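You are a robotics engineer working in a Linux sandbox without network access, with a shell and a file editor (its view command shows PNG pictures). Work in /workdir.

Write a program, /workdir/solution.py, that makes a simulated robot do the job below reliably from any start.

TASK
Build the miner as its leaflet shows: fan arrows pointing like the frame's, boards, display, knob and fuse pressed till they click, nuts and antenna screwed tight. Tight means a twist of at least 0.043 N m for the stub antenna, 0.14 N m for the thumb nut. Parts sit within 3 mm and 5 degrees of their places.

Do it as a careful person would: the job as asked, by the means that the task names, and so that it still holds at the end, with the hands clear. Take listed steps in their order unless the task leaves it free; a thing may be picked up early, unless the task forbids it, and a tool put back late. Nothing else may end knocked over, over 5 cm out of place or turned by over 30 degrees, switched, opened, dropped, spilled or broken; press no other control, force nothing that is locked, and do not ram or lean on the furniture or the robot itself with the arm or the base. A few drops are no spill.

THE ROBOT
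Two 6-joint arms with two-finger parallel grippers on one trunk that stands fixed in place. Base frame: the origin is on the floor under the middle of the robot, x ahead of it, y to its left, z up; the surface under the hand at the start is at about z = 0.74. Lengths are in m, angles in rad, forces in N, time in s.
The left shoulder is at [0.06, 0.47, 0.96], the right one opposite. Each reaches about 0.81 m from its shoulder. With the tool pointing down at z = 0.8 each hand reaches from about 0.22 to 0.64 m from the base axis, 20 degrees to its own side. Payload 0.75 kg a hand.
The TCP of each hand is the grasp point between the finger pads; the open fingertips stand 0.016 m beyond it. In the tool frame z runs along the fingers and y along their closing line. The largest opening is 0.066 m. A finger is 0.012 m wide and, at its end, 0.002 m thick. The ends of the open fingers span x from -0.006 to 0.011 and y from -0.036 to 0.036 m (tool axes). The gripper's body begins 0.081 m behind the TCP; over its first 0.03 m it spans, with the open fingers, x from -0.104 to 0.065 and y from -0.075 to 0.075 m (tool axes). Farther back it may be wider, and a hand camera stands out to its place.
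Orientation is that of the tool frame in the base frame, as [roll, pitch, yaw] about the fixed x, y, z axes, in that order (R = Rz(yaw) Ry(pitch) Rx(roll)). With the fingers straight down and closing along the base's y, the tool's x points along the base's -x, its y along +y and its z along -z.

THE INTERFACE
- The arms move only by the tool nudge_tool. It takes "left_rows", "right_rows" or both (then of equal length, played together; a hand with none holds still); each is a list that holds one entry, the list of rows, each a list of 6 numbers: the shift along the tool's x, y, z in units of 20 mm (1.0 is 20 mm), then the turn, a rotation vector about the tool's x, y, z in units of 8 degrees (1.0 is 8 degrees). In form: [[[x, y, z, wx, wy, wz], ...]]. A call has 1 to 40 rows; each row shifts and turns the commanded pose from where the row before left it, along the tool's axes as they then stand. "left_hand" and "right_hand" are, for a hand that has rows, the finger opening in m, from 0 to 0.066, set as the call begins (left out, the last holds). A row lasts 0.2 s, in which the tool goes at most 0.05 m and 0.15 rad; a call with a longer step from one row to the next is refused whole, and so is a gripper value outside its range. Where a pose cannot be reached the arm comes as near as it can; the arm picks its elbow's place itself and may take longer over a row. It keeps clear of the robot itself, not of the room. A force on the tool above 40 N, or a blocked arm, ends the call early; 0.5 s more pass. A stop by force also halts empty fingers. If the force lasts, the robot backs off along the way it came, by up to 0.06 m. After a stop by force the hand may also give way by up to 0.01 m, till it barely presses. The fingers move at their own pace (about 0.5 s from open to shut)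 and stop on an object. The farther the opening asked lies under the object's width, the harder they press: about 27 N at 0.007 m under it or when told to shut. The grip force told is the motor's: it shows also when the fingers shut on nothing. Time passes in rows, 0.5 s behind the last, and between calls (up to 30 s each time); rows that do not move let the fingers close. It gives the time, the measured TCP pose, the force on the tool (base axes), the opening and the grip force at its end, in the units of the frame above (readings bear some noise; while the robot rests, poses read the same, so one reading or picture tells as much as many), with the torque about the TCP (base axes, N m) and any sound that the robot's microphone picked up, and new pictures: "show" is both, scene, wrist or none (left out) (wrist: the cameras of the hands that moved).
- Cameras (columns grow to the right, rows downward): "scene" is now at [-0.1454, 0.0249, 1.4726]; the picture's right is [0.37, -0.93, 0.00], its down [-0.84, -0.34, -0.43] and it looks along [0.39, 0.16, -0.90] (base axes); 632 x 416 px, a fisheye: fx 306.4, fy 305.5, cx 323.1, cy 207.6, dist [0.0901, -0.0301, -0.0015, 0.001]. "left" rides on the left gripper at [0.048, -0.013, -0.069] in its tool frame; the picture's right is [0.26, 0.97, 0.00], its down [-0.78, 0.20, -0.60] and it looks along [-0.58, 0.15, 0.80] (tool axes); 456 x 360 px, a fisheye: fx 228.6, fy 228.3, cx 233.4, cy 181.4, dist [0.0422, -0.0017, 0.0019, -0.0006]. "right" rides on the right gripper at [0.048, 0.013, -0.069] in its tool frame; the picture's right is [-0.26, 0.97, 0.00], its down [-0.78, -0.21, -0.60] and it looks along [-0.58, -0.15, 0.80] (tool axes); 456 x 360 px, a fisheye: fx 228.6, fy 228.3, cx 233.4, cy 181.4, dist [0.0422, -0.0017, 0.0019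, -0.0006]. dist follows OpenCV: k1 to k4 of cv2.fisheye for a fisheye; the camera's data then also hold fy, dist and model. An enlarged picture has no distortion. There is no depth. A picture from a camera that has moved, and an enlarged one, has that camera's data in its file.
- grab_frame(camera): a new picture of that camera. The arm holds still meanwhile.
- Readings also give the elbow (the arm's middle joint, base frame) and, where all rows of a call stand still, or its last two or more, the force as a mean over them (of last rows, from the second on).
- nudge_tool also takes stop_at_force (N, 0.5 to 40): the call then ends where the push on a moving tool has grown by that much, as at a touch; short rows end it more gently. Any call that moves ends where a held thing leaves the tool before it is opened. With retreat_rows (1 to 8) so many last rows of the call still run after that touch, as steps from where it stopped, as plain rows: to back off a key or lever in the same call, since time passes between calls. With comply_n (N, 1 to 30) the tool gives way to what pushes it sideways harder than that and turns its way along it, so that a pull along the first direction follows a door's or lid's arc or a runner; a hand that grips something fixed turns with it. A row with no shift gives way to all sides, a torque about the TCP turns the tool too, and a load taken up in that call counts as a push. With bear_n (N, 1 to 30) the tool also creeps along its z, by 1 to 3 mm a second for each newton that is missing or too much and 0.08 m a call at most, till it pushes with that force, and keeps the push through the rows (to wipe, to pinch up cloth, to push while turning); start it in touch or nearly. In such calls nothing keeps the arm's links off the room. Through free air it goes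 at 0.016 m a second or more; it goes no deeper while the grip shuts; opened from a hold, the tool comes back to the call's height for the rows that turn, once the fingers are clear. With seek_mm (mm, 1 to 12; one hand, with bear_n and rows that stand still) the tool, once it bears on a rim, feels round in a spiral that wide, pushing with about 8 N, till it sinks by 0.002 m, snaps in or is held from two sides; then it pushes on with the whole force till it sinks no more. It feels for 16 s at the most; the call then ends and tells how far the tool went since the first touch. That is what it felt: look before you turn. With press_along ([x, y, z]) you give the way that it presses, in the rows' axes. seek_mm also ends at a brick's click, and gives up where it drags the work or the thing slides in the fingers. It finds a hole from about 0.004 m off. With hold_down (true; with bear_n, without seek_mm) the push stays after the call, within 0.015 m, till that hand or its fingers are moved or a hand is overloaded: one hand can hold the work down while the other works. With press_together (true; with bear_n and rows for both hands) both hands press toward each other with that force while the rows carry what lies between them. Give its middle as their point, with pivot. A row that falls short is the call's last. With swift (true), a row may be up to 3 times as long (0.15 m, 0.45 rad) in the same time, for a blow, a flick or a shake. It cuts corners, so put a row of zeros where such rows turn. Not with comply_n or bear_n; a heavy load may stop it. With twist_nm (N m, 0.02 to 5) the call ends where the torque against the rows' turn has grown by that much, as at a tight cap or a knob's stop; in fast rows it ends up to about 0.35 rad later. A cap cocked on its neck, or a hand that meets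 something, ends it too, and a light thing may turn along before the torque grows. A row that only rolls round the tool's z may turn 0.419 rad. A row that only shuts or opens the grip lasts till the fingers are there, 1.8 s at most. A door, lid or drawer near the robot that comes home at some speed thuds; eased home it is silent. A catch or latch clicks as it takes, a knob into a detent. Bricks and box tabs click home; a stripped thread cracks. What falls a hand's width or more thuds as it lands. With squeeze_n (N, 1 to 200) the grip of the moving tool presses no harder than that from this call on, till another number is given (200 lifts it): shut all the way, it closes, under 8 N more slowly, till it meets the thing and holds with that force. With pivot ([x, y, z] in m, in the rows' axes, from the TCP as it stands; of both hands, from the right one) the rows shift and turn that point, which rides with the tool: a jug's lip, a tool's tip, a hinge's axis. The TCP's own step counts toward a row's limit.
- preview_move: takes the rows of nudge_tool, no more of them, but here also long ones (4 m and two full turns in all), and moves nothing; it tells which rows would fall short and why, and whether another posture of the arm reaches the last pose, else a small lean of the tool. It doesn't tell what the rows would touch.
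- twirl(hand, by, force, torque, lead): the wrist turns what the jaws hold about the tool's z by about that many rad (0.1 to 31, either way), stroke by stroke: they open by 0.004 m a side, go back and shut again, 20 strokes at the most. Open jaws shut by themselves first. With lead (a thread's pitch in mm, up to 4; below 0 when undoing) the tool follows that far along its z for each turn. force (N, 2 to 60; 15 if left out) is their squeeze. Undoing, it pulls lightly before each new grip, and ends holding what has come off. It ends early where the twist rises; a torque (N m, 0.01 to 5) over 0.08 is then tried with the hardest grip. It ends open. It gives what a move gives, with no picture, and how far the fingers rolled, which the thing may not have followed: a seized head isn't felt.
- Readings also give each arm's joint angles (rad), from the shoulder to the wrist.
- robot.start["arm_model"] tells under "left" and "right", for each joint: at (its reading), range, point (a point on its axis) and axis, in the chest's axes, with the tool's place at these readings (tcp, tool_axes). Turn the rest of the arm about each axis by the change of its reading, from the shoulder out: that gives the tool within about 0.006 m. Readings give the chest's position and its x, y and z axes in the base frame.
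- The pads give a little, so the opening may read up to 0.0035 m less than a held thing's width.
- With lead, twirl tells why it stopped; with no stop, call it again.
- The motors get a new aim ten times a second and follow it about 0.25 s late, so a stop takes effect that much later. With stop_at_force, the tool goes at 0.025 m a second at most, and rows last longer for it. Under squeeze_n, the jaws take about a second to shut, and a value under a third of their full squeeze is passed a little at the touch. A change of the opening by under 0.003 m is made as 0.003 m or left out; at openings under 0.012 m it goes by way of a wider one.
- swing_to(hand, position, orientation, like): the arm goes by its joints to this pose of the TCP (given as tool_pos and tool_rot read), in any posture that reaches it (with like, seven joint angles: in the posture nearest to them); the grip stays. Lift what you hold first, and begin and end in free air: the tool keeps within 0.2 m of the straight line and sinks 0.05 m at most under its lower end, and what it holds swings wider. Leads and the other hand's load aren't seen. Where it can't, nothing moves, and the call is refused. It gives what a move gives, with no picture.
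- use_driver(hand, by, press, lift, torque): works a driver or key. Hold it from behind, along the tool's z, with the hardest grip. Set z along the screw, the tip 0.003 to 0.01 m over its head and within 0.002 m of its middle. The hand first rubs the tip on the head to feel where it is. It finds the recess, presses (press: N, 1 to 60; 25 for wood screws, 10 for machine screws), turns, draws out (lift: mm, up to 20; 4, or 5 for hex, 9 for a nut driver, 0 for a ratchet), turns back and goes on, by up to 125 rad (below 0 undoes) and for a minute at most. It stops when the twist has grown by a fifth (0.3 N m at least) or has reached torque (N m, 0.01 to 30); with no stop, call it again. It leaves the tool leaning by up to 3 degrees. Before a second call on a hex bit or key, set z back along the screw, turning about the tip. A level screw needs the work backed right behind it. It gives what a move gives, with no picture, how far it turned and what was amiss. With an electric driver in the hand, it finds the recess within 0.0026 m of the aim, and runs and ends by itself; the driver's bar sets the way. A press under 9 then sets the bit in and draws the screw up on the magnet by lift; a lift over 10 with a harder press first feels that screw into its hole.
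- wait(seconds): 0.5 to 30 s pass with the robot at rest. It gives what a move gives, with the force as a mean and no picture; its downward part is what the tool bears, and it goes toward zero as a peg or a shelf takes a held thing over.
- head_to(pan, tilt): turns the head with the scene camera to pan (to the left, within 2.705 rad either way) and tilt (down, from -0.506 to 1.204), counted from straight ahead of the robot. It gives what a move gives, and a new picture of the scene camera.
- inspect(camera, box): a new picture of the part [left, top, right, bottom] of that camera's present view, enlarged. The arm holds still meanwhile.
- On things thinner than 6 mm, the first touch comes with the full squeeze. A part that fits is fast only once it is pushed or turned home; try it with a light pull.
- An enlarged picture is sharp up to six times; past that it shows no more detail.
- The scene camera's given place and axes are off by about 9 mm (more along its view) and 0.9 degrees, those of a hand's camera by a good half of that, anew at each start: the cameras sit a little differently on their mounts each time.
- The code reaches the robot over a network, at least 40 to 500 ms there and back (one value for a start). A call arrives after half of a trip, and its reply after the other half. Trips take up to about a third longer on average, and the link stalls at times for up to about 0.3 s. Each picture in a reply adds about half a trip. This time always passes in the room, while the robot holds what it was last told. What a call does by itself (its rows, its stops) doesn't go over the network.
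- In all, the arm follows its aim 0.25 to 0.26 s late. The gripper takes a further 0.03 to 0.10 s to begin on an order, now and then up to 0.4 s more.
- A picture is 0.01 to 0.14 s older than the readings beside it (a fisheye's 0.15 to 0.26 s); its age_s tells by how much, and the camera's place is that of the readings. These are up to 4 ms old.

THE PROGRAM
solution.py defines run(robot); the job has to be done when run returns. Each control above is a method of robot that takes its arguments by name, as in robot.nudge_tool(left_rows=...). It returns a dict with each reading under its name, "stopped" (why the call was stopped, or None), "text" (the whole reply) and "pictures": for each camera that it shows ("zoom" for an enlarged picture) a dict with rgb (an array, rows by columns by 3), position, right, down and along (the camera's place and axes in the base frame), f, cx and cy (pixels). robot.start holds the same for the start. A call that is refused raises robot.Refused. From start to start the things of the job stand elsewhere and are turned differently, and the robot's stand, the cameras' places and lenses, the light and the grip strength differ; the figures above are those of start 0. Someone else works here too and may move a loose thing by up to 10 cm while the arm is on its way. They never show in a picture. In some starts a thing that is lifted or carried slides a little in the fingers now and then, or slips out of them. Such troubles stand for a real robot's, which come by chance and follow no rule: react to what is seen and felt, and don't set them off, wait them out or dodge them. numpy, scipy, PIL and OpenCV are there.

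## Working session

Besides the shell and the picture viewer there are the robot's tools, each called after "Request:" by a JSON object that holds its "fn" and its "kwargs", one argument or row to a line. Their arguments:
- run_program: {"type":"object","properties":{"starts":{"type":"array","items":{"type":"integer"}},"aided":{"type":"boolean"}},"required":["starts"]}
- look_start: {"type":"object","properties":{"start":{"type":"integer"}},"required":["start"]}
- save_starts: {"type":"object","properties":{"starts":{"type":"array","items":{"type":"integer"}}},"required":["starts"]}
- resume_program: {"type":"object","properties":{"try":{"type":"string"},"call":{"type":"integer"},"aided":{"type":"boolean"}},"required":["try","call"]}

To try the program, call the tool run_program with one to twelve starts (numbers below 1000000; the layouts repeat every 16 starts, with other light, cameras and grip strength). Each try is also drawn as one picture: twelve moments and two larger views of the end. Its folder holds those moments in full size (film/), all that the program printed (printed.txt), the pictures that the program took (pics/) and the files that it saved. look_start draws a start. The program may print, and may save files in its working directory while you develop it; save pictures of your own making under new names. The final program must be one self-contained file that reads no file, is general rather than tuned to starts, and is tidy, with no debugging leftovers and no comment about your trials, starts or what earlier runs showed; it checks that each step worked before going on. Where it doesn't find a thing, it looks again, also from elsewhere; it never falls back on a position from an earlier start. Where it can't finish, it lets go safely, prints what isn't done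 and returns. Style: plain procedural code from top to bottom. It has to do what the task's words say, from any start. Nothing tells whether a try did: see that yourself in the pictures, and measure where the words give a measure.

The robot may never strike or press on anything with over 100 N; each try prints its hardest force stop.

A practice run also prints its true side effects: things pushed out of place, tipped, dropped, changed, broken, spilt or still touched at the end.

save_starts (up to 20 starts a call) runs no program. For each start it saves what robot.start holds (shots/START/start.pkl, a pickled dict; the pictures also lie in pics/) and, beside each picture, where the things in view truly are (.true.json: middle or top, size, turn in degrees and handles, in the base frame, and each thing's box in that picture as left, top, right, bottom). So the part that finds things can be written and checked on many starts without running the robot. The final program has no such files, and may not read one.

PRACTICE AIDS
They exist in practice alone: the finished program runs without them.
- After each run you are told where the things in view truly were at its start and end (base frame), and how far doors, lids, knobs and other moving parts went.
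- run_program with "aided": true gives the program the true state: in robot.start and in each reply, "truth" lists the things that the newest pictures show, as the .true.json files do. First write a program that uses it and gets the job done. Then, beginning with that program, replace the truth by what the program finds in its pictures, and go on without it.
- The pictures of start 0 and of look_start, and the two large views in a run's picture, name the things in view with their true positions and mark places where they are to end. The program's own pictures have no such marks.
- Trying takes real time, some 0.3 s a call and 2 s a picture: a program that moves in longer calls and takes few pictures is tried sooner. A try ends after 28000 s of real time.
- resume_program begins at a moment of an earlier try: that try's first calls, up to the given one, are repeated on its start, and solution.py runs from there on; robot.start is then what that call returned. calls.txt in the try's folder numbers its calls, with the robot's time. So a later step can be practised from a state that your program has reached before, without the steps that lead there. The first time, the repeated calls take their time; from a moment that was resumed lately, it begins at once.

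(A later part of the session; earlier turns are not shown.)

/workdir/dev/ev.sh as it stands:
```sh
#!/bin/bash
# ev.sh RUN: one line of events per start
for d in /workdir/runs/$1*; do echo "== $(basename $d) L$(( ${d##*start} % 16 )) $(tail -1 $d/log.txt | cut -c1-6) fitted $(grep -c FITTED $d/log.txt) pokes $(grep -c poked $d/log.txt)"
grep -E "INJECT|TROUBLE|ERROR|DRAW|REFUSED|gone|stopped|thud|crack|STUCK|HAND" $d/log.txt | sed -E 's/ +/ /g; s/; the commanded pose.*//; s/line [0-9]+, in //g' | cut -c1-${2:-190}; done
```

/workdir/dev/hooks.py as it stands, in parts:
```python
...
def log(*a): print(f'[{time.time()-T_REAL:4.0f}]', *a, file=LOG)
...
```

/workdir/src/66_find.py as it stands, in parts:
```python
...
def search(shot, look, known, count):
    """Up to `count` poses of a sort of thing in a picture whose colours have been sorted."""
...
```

Request:
{"fn": "run_program", "kwargs": {
  "starts": [16,21,27,18,24,29],
  "aided": true
}}

```text
start 16: the program ran to its end; ended at 691 s after 322 calls; force stops 0; side effects: none; picture: runs/095_start16/film.png
truly, at the start (base frame, m): miner frame middle [0.415, 0.1, 0.786], turned -90.0 degrees; case fan middle [0.554, 0.406, 0.77], turned -65.0 degrees; case fan middle [0.279, 0.442, 0.77], turned -6.0 degrees; fan guard middle [0.402, 0.287, 0.78], turned -96.0 degrees; fan guard middle [0.43, 0.285, 0.78], turned -96.0 degrees; copper bus bar middle [0.508, -0.003, 0.744], turned 111.0 degrees; copper bus bar middle [0.516, 0.052, 0.744], turned -116.0 degrees; side panel middle [0.457, 0.282, 0.784], turned -96.0 degrees; side panel middle [0.485, 0.279, 0.784], turned -96.0 degrees; top deck middle [0.47, -0.131, 0.766], turned -95.0 degrees; hash board middle [0.213,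 0.251, 0.78], turned -103.0 degrees; hash board middle [0.248, 0.243, 0.78], turned -103.0 degrees; hash board middle [0.283, 0.235, 0.78], turned -103.0 degrees; thumb nut middle [0.458, -0.375, 0.746], turned -81.0 degrees; thumb nut middle [0.565, -0.134, 0.746], turned 134.0 degrees; control board middle [0.36, -0.132, 0.748], turned 22.0 degrees
truly, at the end (base frame, m): miner frame middle [0.262, 0.039, 0.786], turned 90.0 degrees; case fan middle [0.261, 0.105, 0.784], turned 90.0 degrees; case fan middle [0.262, -0.027, 0.784], turned 90.0 degrees; fan guard middle [0.379, 0.258, 0.755], turned -72.0 degrees; fan guard middle [0.441, 0.278, 0.78], turned -91.0 degrees; copper bus bar middle [0.508, -0.003, 0.744], turned 111.0 degrees; copper bus bar middle [0.516, 0.052, 0.744], turned -116.0 degrees; side panel middle [0.469, 0.278, 0.784], turned -91.0 degrees; side panel middle [0.497, 0.277, 0.784], turned -91.0 degrees; top deck middle [0.47, -0.131, 0.766], turned -95.0 degrees; hash board middle [0.221, 0.25, 0.78], turned -103.0 degrees; hash board middle [0.256, 0.243, 0.78], turned -103.0 degrees; hash board middle [0.291, 0.235, 0.78], turned -103.0 degrees; thumb nut middle [0.565, -0.134, 0.746], turned 134.0 degrees; control board middle [0.36, -0.132, 0.748], turned 22.0 degrees; display module middle [0.61, -0.321, 0.744], turned 60.0 degrees
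TypeError: can't multiply sequence by non-int of type 'numpy.bool'

start 21: the program ran to its end; ended at 2116 s after 785 calls; force stops 0; side effects: none; picture: runs/095_start21/film.png
truly, at the start (base frame, m): miner frame middle [0.491, -0.066, 0.786], turned -83.0 degrees; case fan middle [0.326, 0.345, 0.77], turned 48.0 degrees; case fan middle [0.672, 0.205, 0.77], turned 98.0 degrees; fan guard middle [0.486, 0.195, 0.78], turned -92.0 degrees; fan guard middle [0.514, 0.194, 0.78], turned -92.0 degrees; copper bus bar middle [0.727, -0.369, 0.744], turned -134.0 degrees; copper bus bar middle [0.612, -0.078, 0.744], turned 17.0 degrees; side panel middle [0.542, 0.193, 0.784], turned -92.0 degrees; side panel middle [0.57, 0.192, 0.784], turned -92.0 degrees; top deck middle [0.486, -0.228, 0.763], turned 7.0 degrees; hash board middle [0.312, 0.201, 0.78], turned -120.0 degrees; hash board middle [0.343, 0.183, 0.78], turned -120.0 degrees; hash board middle [0.374, 0.165, 0.78], turned -120.0 degrees; thumb nut middle [0.601, 0.014, 0.746], turned -155.0 degrees; thumb nut middle [0.649, -0.38, 0.746], turned 143.0 degrees; control board middle [0.255, -0.426, 0.758], turned 151.0 degrees
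truly, at the end (base frame, m): miner frame middle [0.278, 0.001, 0.786], turned 75.0 degrees; case fan middle [0.294, 0.066, 0.784], turned 76.0 degrees; case fan middle [0.261, -0.064, 0.784], turned 75.0 degrees; fan guard middle [0.48, 0.176, 0.769], turned -3.0 degrees; fan guard middle [0.297, 0.079, 0.789], turned 165.0 degrees; copper bus bar middle [0.285, 0.031, 0.819], turned -105.0 degrees; copper bus bar middle [0.269, -0.028, 0.819], turned -105.0 degrees; side panel middle [0.535, 0.194, 0.784], turned -92.0 degrees; side panel middle [0.562, 0.193, 0.784], turned -92.0 degrees; top deck middle [0.486, -0.228, 0.763], turned 7.0 degrees; hash board middle [0.302, -0.005, 0.786], turned 75.0 degrees; hash board middle [0.26, 0.006, 0.786], turned 75.0 degrees; hash board middle [0.281, 0.0, 0.786], turned 75.0 degrees; thumb nut middle [0.601, 0.014, 0.746], turned -155.0 degrees; thumb nut middle [0.649, -0.38, 0.746], turned 143.0 degrees; control board middle [0.255, -0.426, 0.758], turned 151.0 degrees
['fan', 'fan guard', 'hash board'] undone ['fan guard (1)']

start 27: the program ran to its end; ended at 1429 s after 575 calls; force stops 0; side effects: none; picture: runs/095_start27/film.png
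truly, at the start (base frame, m): miner frame middle [0.415, -0.05, 0.786], turned -90.0 degrees; case fan middle [0.381, 0.318, 0.77], turned 86.0 degrees; case fan middle [0.668, 0.258, 0.77], turned 77.0 degrees; fan guard middle [0.453, 0.163, 0.78], turned -114.0 degrees; fan guard middle [0.478, 0.152, 0.78], turned -114.0 degrees; copper bus bar middle [0.41, -0.292, 0.744], turned 93.0 degrees; copper bus bar middle [0.276, -0.155, 0.744], turned 26.0 degrees; side panel middle [0.504, 0.14, 0.784], turned -114.0 degrees; side panel middle [0.529, 0.129, 0.784], turned -114.0 degrees; top deck middle [0.525, -0.048, 0.754], turned -90.0 degrees; hash board middle [0.233, 0.142, 0.78], turned -77.0 degrees; hash board middle [0.268, 0.15, 0.78], turned -77.0 degrees; hash board middle [0.303, 0.158, 0.78], turned -77.0 degrees; thumb nut middle [0.553, -0.165, 0.746], turned -52.0 degrees; thumb nut middle [0.296, -0.077, 0.746], turned 12.0 degrees; control board middle [0.516, -0.34, 0.758], turned -144.0 degrees
truly, at the end (base frame, m): miner frame middle [0.303, -0.023, 0.786], turned -15.0 degrees; case fan middle [0.24, -0.006, 0.784], turned -15.0 degrees; case fan middle [0.368, -0.04, 0.784], turned -15.0 degrees; fan guard middle [0.381, -0.044, 0.789], turned -105.0 degrees; fan guard middle [0.225, -0.001, 0.789], turned 75.0 degrees; copper bus bar middle [0.274, -0.014, 0.819], turned -15.0 degrees; copper bus bar middle [0.332, -0.03, 0.819], turned 165.0 degrees; side panel middle [0.491, 0.147, 0.784], turned -114.0 degrees; side panel middle [0.516, 0.135, 0.784], turned -114.0 degrees; top deck middle [0.525, -0.048, 0.754], turned -90.0 degrees; hash board middle [0.302, -0.026, 0.786], turned -15.0 degrees; hash board middle [0.308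, -0.005, 0.786], turned -15.0 degrees; hash board middle [0.297, -0.047, 0.786], turned -15.0 degrees; thumb nut middle [0.353, -0.209, 0.746], turned 13.0 degrees; control board middle [0.516, -0.34, 0.758], turned -144.0 degrees; display module middle [0.419, -0.24, 0.744], turned 100.0 degrees
['fan', 'fan guard', 'hash board', 'bus bar'] undone []

start 18: the program ran to its end; ended at 1770 s after 892 calls; force stops 0; side effects: none; picture: runs/095_start18/film.png
truly, at the start (base frame, m): miner frame middle [0.406, -0.043, 0.786], turned -93.0 degrees; case fan middle [0.476, 0.355, 0.77], turned -148.0 degrees; case fan middle [0.592, 0.243, 0.77], turned 85.0 degrees; fan guard middle [0.377, 0.181, 0.78], turned -77.0 degrees; fan guard middle [0.404, 0.187, 0.78], turned -77.0 degrees; copper bus bar middle [0.293, -0.101, 0.744], turned 2.0 degrees; copper bus bar middle [0.305, -0.517, 0.744], turned -58.0 degrees; side panel middle [0.432, 0.193, 0.784], turned -77.0 degrees; side panel middle [0.459, 0.199, 0.784], turned -77.0 degrees; top deck middle [0.536, -0.345, 0.761], turned 19.0 degrees; hash board middle [0.223, 0.143, 0.78], turned -77.0 degrees; hash board middle [0.258, 0.151, 0.78], turned -77.0 degrees; hash board middle [0.293, 0.159, 0.78], turned -77.0 degrees; thumb nut middle [0.387, -0.235, 0.746], turned 87.0 degrees; thumb nut middle [0.494, 0.003, 0.746], turned -164.0 degrees; control board middle [0.362, -0.253, 0.757], turned -178.0 degrees
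truly, at the end (base frame, m): miner frame middle [0.314, 0.027, 0.786], turned 18.0 degrees; case fan middle [0.476, 0.355, 0.77], turned -148.0 degrees; case fan middle [0.592, 0.243, 0.77], turned 85.0 degrees; fan guard middle [0.377, 0.181, 0.78], turned -77.0 degrees; fan guard middle [0.404, 0.187, 0.78], turned -77.0 degrees; copper bus bar middle [0.293, -0.101, 0.744], turned 2.0 degrees; copper bus bar middle [0.305, -0.517, 0.744], turned -58.0 degrees; side panel middle [0.432, 0.193, 0.784], turned -77.0 degrees; side panel middle [0.459, 0.199, 0.784], turned -77.0 degrees; top deck middle [0.314, 0.027, 0.838], turned 18.0 degrees; hash board middle [0.223, 0.143, 0.78], turned -77.0 degrees; hash board middle [0.258, 0.151, 0.78], turned -77.0 degrees; hash board middle [0.293, 0.159, 0.78], turned -77.0 degrees; thumb nut middle [0.369, 0.085, 0.838], turned -157.0 degrees; thumb nut middle [0.26, -0.031, 0.838], turned -127.0 degrees; control board middle [0.313, 0.01, 0.842], turned 18.0 degrees
['thumb nut', 'knob', 'antenna'] undone []

start 24: the program ran to its end; ended at 780 s after 318 calls; force stops 0; side effects: none; picture: runs/095_start24/film.png
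truly, at the start (base frame, m): miner frame middle [0.415, 0.0, 0.786], turned -90.0 degrees; case fan middle [0.374, 0.339, 0.77], turned -18.0 degrees; case fan middle [0.672, 0.359, 0.77], turned -86.0 degrees; fan guard middle [0.462, 0.257, 0.78], turned -81.0 degrees; fan guard middle [0.489, 0.261, 0.78], turned -81.0 degrees; copper bus bar middle [0.314, -0.068, 0.744], turned 87.0 degrees; copper bus bar middle [0.372, -0.22, 0.744], turned -52.0 degrees; side panel middle [0.517, 0.266, 0.784], turned -81.0 degrees; side panel middle [0.545, 0.27, 0.784], turned -81.0 degrees; top deck middle [0.694, -0.261, 0.761], turned 29.0 degrees; hash board middle [0.259, 0.162, 0.78], turned -89.0 degrees; hash board middle [0.295, 0.162, 0.78], turned -89.0 degrees; hash board middle [0.331, 0.163, 0.78], turned -89.0 degrees; thumb nut middle [0.499, 0.094, 0.746], turned 157.0 degrees; control board middle [0.511, -0.023, 0.748], turned -13.0 degrees; speed knob middle [0.47, -0.346, 0.747], turned -30.0 degrees
truly, at the end (base frame, m): miner frame middle [0.296, 0.02, 0.786], turned -1.0 degrees; case fan middle [0.374, 0.339, 0.77], turned -18.0 degrees; case fan middle [0.672, 0.359, 0.77], turned -86.0 degrees; fan guard middle [0.462, 0.257, 0.78], turned -81.0 degrees; fan guard middle [0.489, 0.261, 0.78], turned -81.0 degrees; copper bus bar middle [0.314, -0.068, 0.744], turned 87.0 degrees; copper bus bar middle [0.372, -0.22, 0.744], turned -52.0 degrees; side panel middle [0.517, 0.266, 0.784], turned -81.0 degrees; side panel middle [0.545, 0.27, 0.784], turned -81.0 degrees; top deck middle [0.296, 0.02, 0.838], turned -1.0 degrees; hash board middle [0.259, 0.162, 0.78], turned -89.0 degrees; hash board middle [0.295, 0.162, 0.78], turned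 -89.0 degrees; hash board middle [0.331, 0.163, 0.78], turned -89.0 degrees; thumb nut middle [0.367, 0.057, 0.838], turned 137.0 degrees; thumb nut middle [0.226, -0.018, 0.838], turned 175.0 degrees; control board middle [0.494, 0.043, 0.748], turned -12.0 degrees
TypeError: can't multiply sequence by non-int of type 'numpy.bool'

start 29: the program ran to its end; ended at 343 s after 123 calls; force stops 0; side effects: none; picture: runs/095_start29/film.png
truly, at the start (base frame, m): miner frame middle [0.434, -0.042, 0.786], turned 58.0 degrees; case fan middle [0.401, 0.441, 0.77], turned 115.0 degrees; case fan middle [0.502, 0.396, 0.77], turned -36.0 degrees; fan guard middle [0.454, 0.252, 0.78], turned -111.0 degrees; fan guard middle [0.48, 0.242, 0.78], turned -111.0 degrees; copper bus bar middle [0.352, -0.236, 0.744], turned 157.0 degrees; copper bus bar middle [0.452, -0.298, 0.744], turned 16.0 degrees; side panel middle [0.506, 0.232, 0.784], turned -111.0 degrees; side panel middle [0.532, 0.222, 0.784], turned -111.0 degrees; top deck middle [0.472, -0.53, 0.754], turned -6.0 degrees; hash board middle [0.278, 0.167, 0.78], turned -117.0 degrees; hash board middle [0.31, 0.151, 0.78], turned -117.0 degrees; hash board middle [0.342, 0.135, 0.78], turned -117.0 degrees; thumb nut middle [0.607, 0.029, 0.746], turned 90.0 degrees; thumb nut middle [0.511, -0.395, 0.746], turned -81.0 degrees; control board middle [0.271, -0.283, 0.751], turned 159.0 degrees
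truly, at the end (base frame, m): miner frame middle [0.307, 0.001, 0.786], turned 180.0 degrees; case fan middle [0.401, 0.441, 0.77], turned 115.0 degrees; case fan middle [0.502, 0.396, 0.77], turned -36.0 degrees; fan guard middle [0.454, 0.252, 0.78], turned -111.0 degrees; fan guard middle [0.48, 0.242, 0.78], turned -111.0 degrees; copper bus bar middle [0.352, -0.236, 0.744], turned 157.0 degrees; copper bus bar middle [0.452, -0.298, 0.744], turned 16.0 degrees; side panel middle [0.506, 0.232, 0.784], turned -111.0 degrees; side panel middle [0.532, 0.222, 0.784], turned -111.0 degrees; top deck middle [0.458, -0.586, 0.754], turned -8.0 degrees; hash board middle [0.278, 0.167, 0.78], turned -117.0 degrees; hash board middle [0.31, 0.151, 0.78], turned -117.0 degrees; hash board middle [0.342, 0.135, 0.78], turned -117.0 degrees; thumb nut middle [0.511, -0.395, 0.746], turned -81.0 degrees; control board middle [0.271, -0.283, 0.751], turned 159.0 degrees; display module middle [0.611, -0.333, 0.744], turned -128.0 degrees
TypeError: can't multiply sequence by non-int of type 'numpy.bool'
```

```bash
cd /workdir; sed -i 's/INJECT|TROUBLE|ERROR/INJECT|FOUND|TROUBLE|ERROR/' dev/ev.sh; dev/ev.sh 095 170 | grep -v "call \|HAND at"
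```

```text
== 095_start16 L0 [ 478] fitted 2 pokes 2
[ 148] DRAW board rack [13.01 0. 0. ] [56. 57.18 56. 58. 55.58]
[ 180] INJECT knob [0.355, 0.072, 0.846] in frame []
[ 181] TROUBLE the knob has slipped from the left hand
[ 206] FOUND knob [353. 71. 747.] up [0. 0. 1.] snapped True False 0.85
[ 222] TROUBLE the frame has slipped from the left hand
[ 310] INJECT fan [0.559, 0.405, 0.802] in frame [array([ 364., -300., 62.])]
[ 311] TROUBLE the fan has slipped from the left hand
[ 347] FOUND fan [592. 420. 770.] up [0. 0. 1.] snapped True False 1.22
[ 414] INJECT fan guard [0.381, 0.256, 0.795] in frame [array([ 216., -122., 55.])]
[ 415] TROUBLE the fan guard has slipped from the left hand
[ 463] FOUND fan guard [369. 281. 755.] up [-0.34 0.94 0.06] snapped False False 1.41
[ 478] ERROR forget < pick < carry_out < fit_all < persevere < run < run < shut_on < shut_on < take_hold < pick :: TypeError: can't multiply sequence by non-int of type '
== 095_start18 L2 [1046] fitted 8 pokes 11
[ 268] INJECT thumb nut [0.496, -0.006, 0.808] in frame [array([164., -70., 68.])]
[ 268] TROUBLE the thumb nut has slipped from the right hand
[ 293] FOUND thumb nut [550. -26. 746.] up [ 0. 0. -1.] snapped True False 1.11
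[ 422] TROUBLE the thumb nut has slipped from the right hand
[ 455] FOUND thumb nut [ 505. -426. 746.] up [ 0. 0. -1.] snapped True False 1.11
[ 508] TROUBLE the thumb nut has slipped from the right hand
[ 531] FOUND thumb nut [ 456. -438. 750.] up [1. 0. 0.] snapped True False 1.17
[ 542] TROUBLE the thumb nut has slipped from the right hand
[ 564] FOUND thumb nut [ 429. -435. 746.] up [ 0. 0. -1.] snapped True False 1.19
[ 674] TROUBLE the thumb nut has slipped from the right hand
[ 698] FOUND thumb nut [ 359. -113. 746.] up [0. 0. 1.] snapped True False 1.51
[ 859] INJECT knob [0.397, -0.42, 0.781] in frame [array([ -57., -450., 41.])]
[ 859] TROUBLE the knob has slipped from the right hand
[ 880] FOUND knob [ 396. -421. 747.] up [0. 0. 1.] snapped True False 0.74
[ 930] INJECT antenna [0.363, -0.37, 0.816] in frame [array([ -71., -392., 76.])]
[ 930] TROUBLE the antenna has slipped from the right hand
== 095_start21 L5 [1514] fitted 8 pokes 8
[ 214] INJECT fan [0.345, 0.278, 0.83] in frame [array([287., 9., 90.])]
[ 215] TROUBLE the fan has slipped from the left hand
[ 260] FOUND fan [332. 290. 753.] up [-1. -0. -0.06] snapped False False 1.38
[ 396] INJECT fan guard [0.482, 0.191, 0.785] in frame [array([ 238., -146., 45.])]
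[ 397] TROUBLE the fan guard has slipped from the left hand
[ 560] TROUBLE no hand can take the fan guard to its place
[ 655] TROUBLE no hand can take the fan guard to its place
[ 756] TROUBLE no hand can take the fan guard to its place
[ 860] TROUBLE no hand can take the fan guard to its place
[ 962] TROUBLE no hand can take the fan guard to its place
[1055] TROUBLE no hand can take the fan guard to its place
[1055] STUCK no hand can take the fan guard to its place
[1064] INJECT hash board [0.316, 0.196, 0.793] in frame [array([200., 15., 53.])]
[1064] TROUBLE the hash board has slipped from the left hand
[1192] FOUND hash board [313. 199. 781.] up [0. 0.05 1. ] snapped False True 0.56
[1204] TROUBLE the hash board has slipped from the left hand
[1298] FOUND hash board [343. 191. 786.] up [-0.27 0.15 0.95] snapped False False 0.52
== 095_start24 L8 [ 485] fitted 3 pokes 3
[ 223] TROUBLE the deck has slipped from the right hand
[ 267] FOUND deck [ 686. -247. 736.] up [-0.08 0.01 -1. ] snapped False False 0.71
[ 306] FOUND deck [ 735. -220. 721.] up [-0.06 0.02 -1. ] snapped False False 0.34
[ 356] FOUND deck [ 752. -229. 754.] up [0. 0. 1.] snapped True False 1.29
[ 485] ERROR forget < look_at < take_hold < pick < carry_out < fit_all < persevere < run < run :: TypeError: can't multiply sequence by non-int of type 'numpy.bool'
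== 095_start27 L11 [ 812] fitted 9 pokes 9
[ 236] INJECT fan [0.377, 0.317, 0.78] in frame [array([-14., 348., 40.])]
[ 237] TROUBLE the fan has slipped from the left hand
[ 276] FOUND fan [377. 317. 770.] up [0. 0. 1.] snapped True False 1.28
[ 357] INJECT fan guard [0.446, 0.164, 0.797] in frame [array([ 94., 218., 57.])]
[ 357] TROUBLE the fan guard has slipped from the left hand
[ 548] INJECT hash board [0.236, 0.141, 0.784] in frame [array([-107., 144., 44.])]
[ 549] TROUBLE the hash board has slipped from the left hand
[ 590] FOUND hash board [231. 138. 785.] up [-0.23 0.05 0.97] snapped False False 0.55
[ 740] INJECT bus bar [0.339, -0.09, 0.862] in frame [array([ 53., -54., 122.])]
[ 741] TROUBLE the bus bar has slipped from the right hand
[ 768] FOUND bus bar [ 356. -124. 744.] up [0. 0. 1.] snapped True False 1.12
== 095_start29 L13 [ 208] fitted 0 pokes 0
[ 208] ERROR forget < look_at < take_hold < pick < carry_out < fit_all < persevere < run < run :: TypeError: can't multiply sequence by non-int of type 'numpy.bool'
```

```bash
cd /workdir/runs && awk -F'[][]' '$2+0>=268 && $2+0<=720' 095_start18/log.txt | grep -v "checkpoint\|locate\|watch\|seen\|survey\|rival\|group" | cut -c1-210 | head -70
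```

```text
[ 268] INJECT thumb nut [0.496, -0.006, 0.808] in frame [array([164., -70.,  68.])]
[ 268] TROUBLE the thumb nut has slipped from the right hand
[ 293]   FOUND thumb nut [550. -26. 746.] up [ 0.  0. -1.] snapped True False 1.11
[ 294]   pinches thumb nut Counter({np.float64(19.8): 5})
[ 295]   pinches thumb nut Counter({np.float64(13.0): 16, np.float64(19.8): 14})
[ 295]   pinches thumb nut Counter({np.float64(19.8): 14})
[ 296] PLAN set_down thumb nut right {'grasp': np.int64(24)} cost 43.9 [ 0.55 -0.03] [array([ 0.48, -0.03,  0.75])]
[ 301]     arrive 0 0.1 0.7
[ 301]     descend 0 0.6 1.0 1
[ 302]   gripped thumb nut 18.6 of 19.8 32.7 [-0.38  0.26 -1.   -0.09 -0.1  -0.07]
[ 330]   pinches thumb nut Counter({np.float64(19.8): 7})
[ 331]   pinches thumb nut Counter({np.float64(13.0): 16, np.float64(19.8): 14})
[ 332]   pinches thumb nut Counter({np.float64(19.8): 14})
[ 333] PLAN set_down thumb nut right {'grasp': np.int64(12)} cost 41.1 [ 0.48 -0.03] [array([ 0.43, -0.09,  0.75])]
[ 338]     arrive 0 2.2 1.6
[ 338]     arrive 1 0.4 0.5
[ 339]     descend 0 -1.5 3.8 3
[ 339]     descend 1 0.0 1.8 1
[ 340]     descend 2 0.4 1.3 0
[ 340]   gripped thumb nut 18.6 of 19.8 32.9 [-0.08 -1.21 -0.39  0.17 -0.13  0.13]
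[ 359]   pinches thumb nut Counter({np.float64(19.8): 7})
[ 360]   pinches thumb nut Counter({np.float64(13.0): 16, np.float64(19.8): 14})
[ 361]   pinches thumb nut Counter({np.float64(19.8): 14})
[ 362] PLAN set_down thumb nut right {'grasp': np.int64(11)} cost 40.0 [ 0.43 -0.09] [array([ 0.28, -0.21,  0.75])]
[ 366]     arrive 0 0.9 1.7
[ 366]     arrive 1 0.4 0.8
[ 367]     descend 0 -0.1 1.9 -1
[ 367]     descend 1 0.2 0.8 -1
[ 368]   gripped thumb nut 18.6 of 19.8 32.6 [-0.37  0.73 -0.25  0.18 -0.11 -0.05]
[ 385]   pinches thumb nut Counter({np.float64(19.8): 7})
[ 386]   pinches thumb nut Counter({np.float64(13.0): 16, np.float64(19.8): 14})
[ 387]   pinches thumb nut Counter({np.float64(19.8): 14})
[ 388] PLAN set_down thumb nut right {'grasp': np.int64(15)} cost 19.4 [ 0.27 -0.21] [array([ 0.48, -0.43,  0.75])]
[ 392]     arrive 0 -0.7 0.8
[ 392]     descend 0 -0.3 1.2 5
[ 393]   gripped thumb nut 18.6 of 19.8 33.1 [ 0.68  0.27  0.93 -0.23  0.15 -0.07]
[ 414]   pinches thumb nut Counter({np.float64(19.8): 14, np.float64(13.0): 14})
[ 414] PLAN set_down thumb nut right {'grasp': np.int64(9)} cost 11.6 [ 0.47 -0.43] [array([ 0.48, -0.45,  0.74])]
[ 418]     arrive 0 -1.7 1.9
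[ 418]     arrive 1 0.2 0.1
[ 419]     descend 0 1.0 0.8 -1
[ 419]     descend 1 0.0 0.6 0
[ 420]   gripped thumb nut 18.2 of 19.8 33.2 [-0.42 -0.15 -0.44 -0.11  0.02  0.16]
[ 422]   HAND at [('left', array([0.28, 0.56, 1.1 ]), 66.1, None, None), ('right', array([ 0.48, -0.41,  0.8 ]), 18.2, 'thumb nut', array([ 0.47, -0.43,  0.75]))]
[ 422]   call 310 nudge_tool stopped in row 6 (right hand): the held thing left the tool; the commanded pose is now the measured one 
[ 422] TROUBLE the thumb nut has slipped from the right hand
[ 455]   FOUND thumb nut [ 505. -426.  746.] up [ 0.  0. -1.] snapped True False 1.11
[ 455]   pinches thumb nut Counter({np.float64(19.8): 14})
[ 458]   pinches thumb nut Counter({np.float64(13.0): 16, np.float64(19.8): 14})
[ 459]   pinches thumb nut Counter({np.float64(19.8): 14})
[ 460] PLAN set_down thumb nut right {'grasp': np.int64(15)} cost 20.2 [ 0.5  -0.43] [array([ 0.45, -0.46,  0.75])]
[ 464]     arrive 0 -0.6 0.6
[ 465]     descend 0 0.2 1.0 1
[ 465]   gripped thumb nut 18.6 of 19.8 33.6 [ 0.74  0.41  0.35 -0.03  0.32 -0.06]
[ 486]   pinches thumb nut Counter({np.float64(13.0): 16, np.float64(19.8): 14})
[ 486] PLAN set_down thumb nut right {'grasp': np.int64(9)} cost 11.6 [ 0.45 -0.46] [array([ 0.48, -0.45,  0.74])]
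[ 490]     arrive 0 -1.5 1.5
[ 491]     arrive 1 -0.2 0.7
[ 491]     descend 0 0.1 0.6 0
[ 492]   gripped thumb nut 18.2 of 19.8 32.9 [-0.25 -0.18 -0.45  0.08 -0.01 -0.27]
[ 504] PLAN fit_part thumb nut right {'grasp': np.int64(0)} cost 0.1 [ 0.47 -0.45] []
[ 506]     arrive 0 0.1 1.1
[ 507]     descend 0 0.2 0.5 0
[ 508]   gripped thumb nut 18.6 of 19.8 33.0 [ 0.47  0.13 -0.16 -0.07  0.07  0.16]
[ 508]   HAND at [('left', array([0.28, 0.56, 1.09]), 66.1, None, None), ('right', array([ 0.47, -0.45,  0.76]), 18.6, 'thumb nut', array([ 0.47, -0.45,  0.74]))]
[ 508]   call 376 nudge_tool stopped in row 8 (right hand): the held thing left the tool; the commanded pose is now the measured one 
[ 508] TROUBLE the thumb nut has slipped from the right hand
[ 531]   FOUND thumb nut [ 456. -438.  750.] up [1. 0. 0.] snapped True False 1.17
[ 531]   pinches thumb nut Counter({np.float64(13.0): 16, np.float64(19.8): 11})
[ 532] PLAN set_down thumb nut right {'grasp': np.int64(10)} cost 12.8 [ 0.46 -0.44] [array([ 0.48, -0.45,  0.74])]
```

```bash
cd /workdir/runs && awk -F'[][]' '$2+0>=200 && $2+0<=490' 095_start24/log.txt | grep -v "checkpoint\|watch\|seen\|survey\|group\|poke\|lower" | cut -c1-190 | head -64; echo; tail -12 095_start29/log.txt | cut -c1-200; grep -B6 "frame has slipped" 095_start16/log.txt | cut -c1-200
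```

```text
[ 203] right frame [-0.14  0.47 -0.12 -0.01  0.21 -0.11] 0.72 600
[ 204]    misfit 1.2 2.0
[ 209] right frame [-0.24 -0.01 -0.08 -0.2   0.07 -0.02] 0.67 600
[ 209]    misfit 1.0 2.0
[ 212] right frame [-0.2  -0.09 -0.04  0.08  0.25  0.13] 0.7 600
[ 213]    misfit 1.1 2.0
[ 216] scene frame [ 0.24  0.02 -0.57 -0.07 -0.06 -0.01] 0.64 600
[ 216]    misfit 0.4 2.0
[ 216] PLAN fit_part deck right {'grasp': np.int64(16)} cost 3.4 [ 0.69 -0.26] []
[ 219]     locate 0 [ 0.06  0.28 -1.12  0.5   0.71 -0.16] r:0.78/600/w1.0
[ 219]     locate 0 [ 0.   -0.01 -0.05 -0.02  0.   -0.  ] r:0.77/600/w1.0
[ 221]     arrive 0 2.8 1.3
[ 221]     arrive 1 -0.0 0.8
[ 221]     descend 0 -0.4 0.8 -1
[ 222]   gripped deck 7.5 of 7.6 27.1 [ 0.81  0.36  0.03 -0.46 -0.2   0.25]
[ 223]   HAND at [('left', array([0.27, 0.56, 1.1 ]), 65.7, None, None), ('right', array([ 0.68, -0.23,  0.78]), 7.5, 'deck', array([ 0.69, -0.26,  0.75]))]
[ 223]   call 129 nudge_tool stopped in row 8 (right hand): the held thing left the tool; the commanded pose is now the measured one 
[ 223] TROUBLE the deck has slipped from the right hand
[ 263]    rival deck [ 686. -247.  736.] 176 [0.26 0.65 0.45 0.81] False
[ 263]    rival deck [ 686. -247.  736.] 176 [0.23 0.58 0.45 0.81] False
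[ 264]    rival deck [ 719. -273.  691.] 165 [0.15 0.48 0.   0.08] False
[ 264]    rival deck [ 621. -245.  776.] 153 [0.15 0.54 0.   0.38] False
[ 264]    rival deck [ 696. -267.  711.] 165 [0.13 0.48 0.11 0.34] False
[ 265]    rival deck [ 691. -248.  732.] 144 [0.   0.13 0.31 0.59] False
[ 265]    rival deck [ 690. -250.  747.] 137 [0.   0.14 0.29 0.62] False
[ 266]    rival deck [ 687. -247.  763.] 143 [0.   0.08 0.26 0.61] False
[ 266]    rival deck [ 686. -251.  783.] 131 [0.   0.12 0.16 0.52] False
[ 267]    rival deck [ 686. -254.  798.] 123 [0.   0.04 0.09 0.43] False
[ 267]    rival deck [297.  19. 837.] 1 [0.   0.32 0.   0.  ] False
[ 267]   FOUND deck [ 686. -247.  736.] up [-0.08  0.01 -1.  ] snapped False False 0.71
[ 268]   pinches deck Counter()
[ 269] PLAN shove deck right {} cost 18.1 [ 0.69 -0.25] []
[ 274]     arrive 0 1.8 1.1
[ 275]     arrive 1 -0.5 0.3
[ 275]     descend 0 0.0 3.2 6
[ 276]     descend 1 0.3 1.3 5
[ 304]    rival deck [ 733. -217.  729.] 180 [0.32 0.76 0.   0.75] False
[ 304]    rival deck [ 667. -219.  767.] 151 [0.2  0.64 0.   0.56] False
[ 304]    rival deck [ 735. -220.  721.] 177 [0.34 0.77 0.   0.72] False
[ 305]    rival deck [ 666. -219.  768.] 151 [0.18 0.59 0.   0.54] False
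[ 305]    rival deck [ 651. -201.  820.] 76 [0.08 0.35 0.   0.1 ] False
[ 305]    rival deck [298.  23. 838.] 0 [0.  0.3 0.  0. ] True
[ 306]   FOUND deck [ 735. -220.  721.] up [-0.06  0.02 -1.  ] snapped False False 0.34
[ 306]   pinches deck Counter()
[ 307] PLAN shove deck right {} cost 14.7 [ 0.74 -0.22] []
[ 312]     arrive 0 1.8 0.9
[ 312]     arrive 1 0.1 0.4
[ 313]     descend 0 0.8 0.6 3
[ 353]    rival deck [ 752. -229.  755.] 0 [0.45 0.66 0.79 0.75] False
[ 353]    rival deck [ 752. -229.  729.] 180 [0.31 0.75 0.67 0.96] False
[ 353]    rival deck [ 740. -236.  734.] 175 [0.31 0.74 0.71 0.97] False
[ 354]    rival deck [ 718. -233.  750.] 172 [0.21 0.59 0.04 0.28] False
[ 354]    rival deck [ 671. -214.  819.] 74 [0.08 0.34 0.   0.04] False
[ 354]    rival deck [ 752. -229.  755.] 0 [0.46 0.68 0.83 0.79] False
[ 355]    rival deck [ 752. -229.  729.] 180 [0.23 0.59 0.67 0.97] False
[ 355]    rival deck [ 752. -229.  729.] 180 [0.31 0.75 0.67 0.96] False
[ 355]    rival deck [ 752. -230.  752.] 147 [0.04 0.39 0.47 0.77] False
[ 356]    rival deck [ 752. -229.  755.] 0 [0.14 0.39 0.33 0.45] False
[ 356]    rival deck [298.  23. 838.] 0 [0.   0.28 0.   0.  ] True
[ 356]   FOUND deck [ 752. -229.  754.] up [0. 0. 1.] snapped True False 1.29
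[ 357]   pinches deck Counter({np.float64(7.6): 26})
[ 357] PLAN set_down deck right {'grasp': np.int64(44)} cost 18.7 [ 0.75 -0.23] [array([ 0.45, -0.12,  0.74])]
[ 361]     locate 0 [ 0.26 -0.14  0.63  0.16 -0.1  -0.  ] r:0.75/600/w1.0
[ 361]     locate 0 [-0.    0.02  0.09  0.03 -0.03 -0.  ] r:0.75/600/w1.0

[ 192]    misfit 2.0 5.0
[ 197] right frame [-0.07 -0.22  0.17 -0.12 -0.14  0.04] 0.76 529
[ 198]    misfit 1.1 5.2
[ 201] right frame [-0.91 -0.55 -0.15 -0.17  0.16  0.03] 0.74 600
[ 201]    misfit 2.8 5.3
[ 205] scene frame [-0.47 -0.07  0.68  0.03  0.02  0.01] 0.72 600
[ 205]    misfit 0.5 5.3
[ 205] checkpoint 0121_frame call 121
[ 205] PLAN fit_part deck right {'grasp': np.int64(11)} cost 0.0 [ 0.46 -0.53] []
[ 207]     locate 0 [-0.02  0.19 -0.01  0.    0.    0.05] r:0.11/600/w1.0
[ 208]     locate 0 [-0.  0. -0.  0.  0.  0.] r:0.09/600/w1.0
[ 208] ERROR line 1674, in forget < line 2416, in look_at < line 2485, in take_hold < line 2527, in pick < line 2976, in carry_out < line 3093, in fit_all < line 3113, in persevere < line 3259, in run
[ 219]     arrive 0 1.2 1.3
[ 220]     arrive 1 0.1 0.4
[ 220]     descend 0 0.4 1.1 0
[ 221]   gripped frame 7.1 of 7.6 27.4 [ 0.83  0.64 -0.45 -0.13 -0.05 -0.16]
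[ 222]   HAND at [('left', array([0.41, 0.1 , 0.76]), 7.1, 'frame', array([0.41, 0.1 , 0.74]))]
[ 222]   call 132 nudge_tool stopped in row 7 (left hand): the held thing left the tool; the commanded pose is now the measured one 
[ 222] TROUBLE the frame has slipped from the left hand
```

```bash
cd /workdir/runs && python3 - <<'EOF'
import glob,re
for d in sorted(glob.glob('0[6-9]*_start*')):
    try: L=open(d+'/log.txt').read().split('\n')
    except: continue
    n=0; ev=[]; inj=False
    for i,l in enumerate(L):
        if 'gripped' in l: n+=1
        if 'INJECT' in l: inj=True
        if 'has slipped' in l:
            row=[re.search(r'row (\d+)',x) for x in L[i-3:i] if 'left the' in x]
            if not inj: ev.append(f"{n}:{re.search('the (.*) has',l).group(1).split()[-1]}@{row[0].group(1) if row and row[0] else '?'}")
            inj=False
    if n>=5: print(d[:3],d.split('start')[1],n,' '.join(ev),end=' | ')
EOF
```

```text
064 40 8  | 064 44 15  | 064 46 14  | 064 47 8 8:board@11 | 065 48 17  | 065 49 19  | 067 52 22  | 067 53 12  | 067 54 22  | 067 55 10 9:board@7 | 067 56 9 7:board@5 | 067 58 17  | 068 59 23 2:frame@7 3:frame@6 | 068 61 22  | 068 63 22 15:nut@13 | 069 80 17  | 069 81 20  | 069 82 6 5:guard@15 | 069 83 27 2:frame@5 | 069 85 26  | 069 87 7  | 070 81 16  | 070 82 18 1:frame@6 | 070 83 16  | 070 87 18  | 071 103 23 9:board@6 | 071 104 21  | 071 105 11 11:bar@11 | 071 106 21  | 071 96 23  | 071 98 16  | 074 112 24  | 074 114 22  | 074 121 22  | 074 123 23  | 074 124 22  | 074 126 18 18:nut@35 | 091 128 24  | 091 129 15  | 091 131 26  | 091 133 25  | 091 140 22  | 091 142 23  | 093 128 36  | 093 129 19  | 093 130 27  | 093 132 26  | 093 133 30  | 093 134 27 25:fuse@11 | 094 144 25 18:nut@8 | 094 145 22  | 094 146 23  | 094 147 26  | 094 148 22  |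 094 149 18 3:fan@5 12:bar@5 | 095 16 9 3:frame@7 | 095 18 26 8:nut@6 11:nut@8 12:nut@11 17:nut@10 | 095 21 16 10:board@8 | 095 24 6 2:deck@8 | 095 27 15  | 
```

```bash
cd /workdir && wc -l src/*.py && ls runs | tail -20
```

```text
   136 src/10_math.py
   100 src/20_solids.py
   144 src/30_models.py
   208 src/40_vision.py
    79 src/50_kin.py
    75 src/52_kinds.py
   204 src/55_motion.py
   115 src/60_sight.py
    55 src/62_locate.py
   175 src/65_plan.py
   200 src/66_find.py
   136 src/67_fallen.py
   282 src/68_stock.py
    76 src/70_start.py
   416 src/72_choose.py
   563 src/75_handle.py
   180 src/80_job.py
  3144 total
091_start142
092_start0
093_start128
093_start129
093_start130
093_start132
093_start133
093_start134
094_start144
094_start145
094_start146
094_start147
094_start148
094_start149
095_start16
095_start18
095_start21
095_start24
095_start27
095_start29
```

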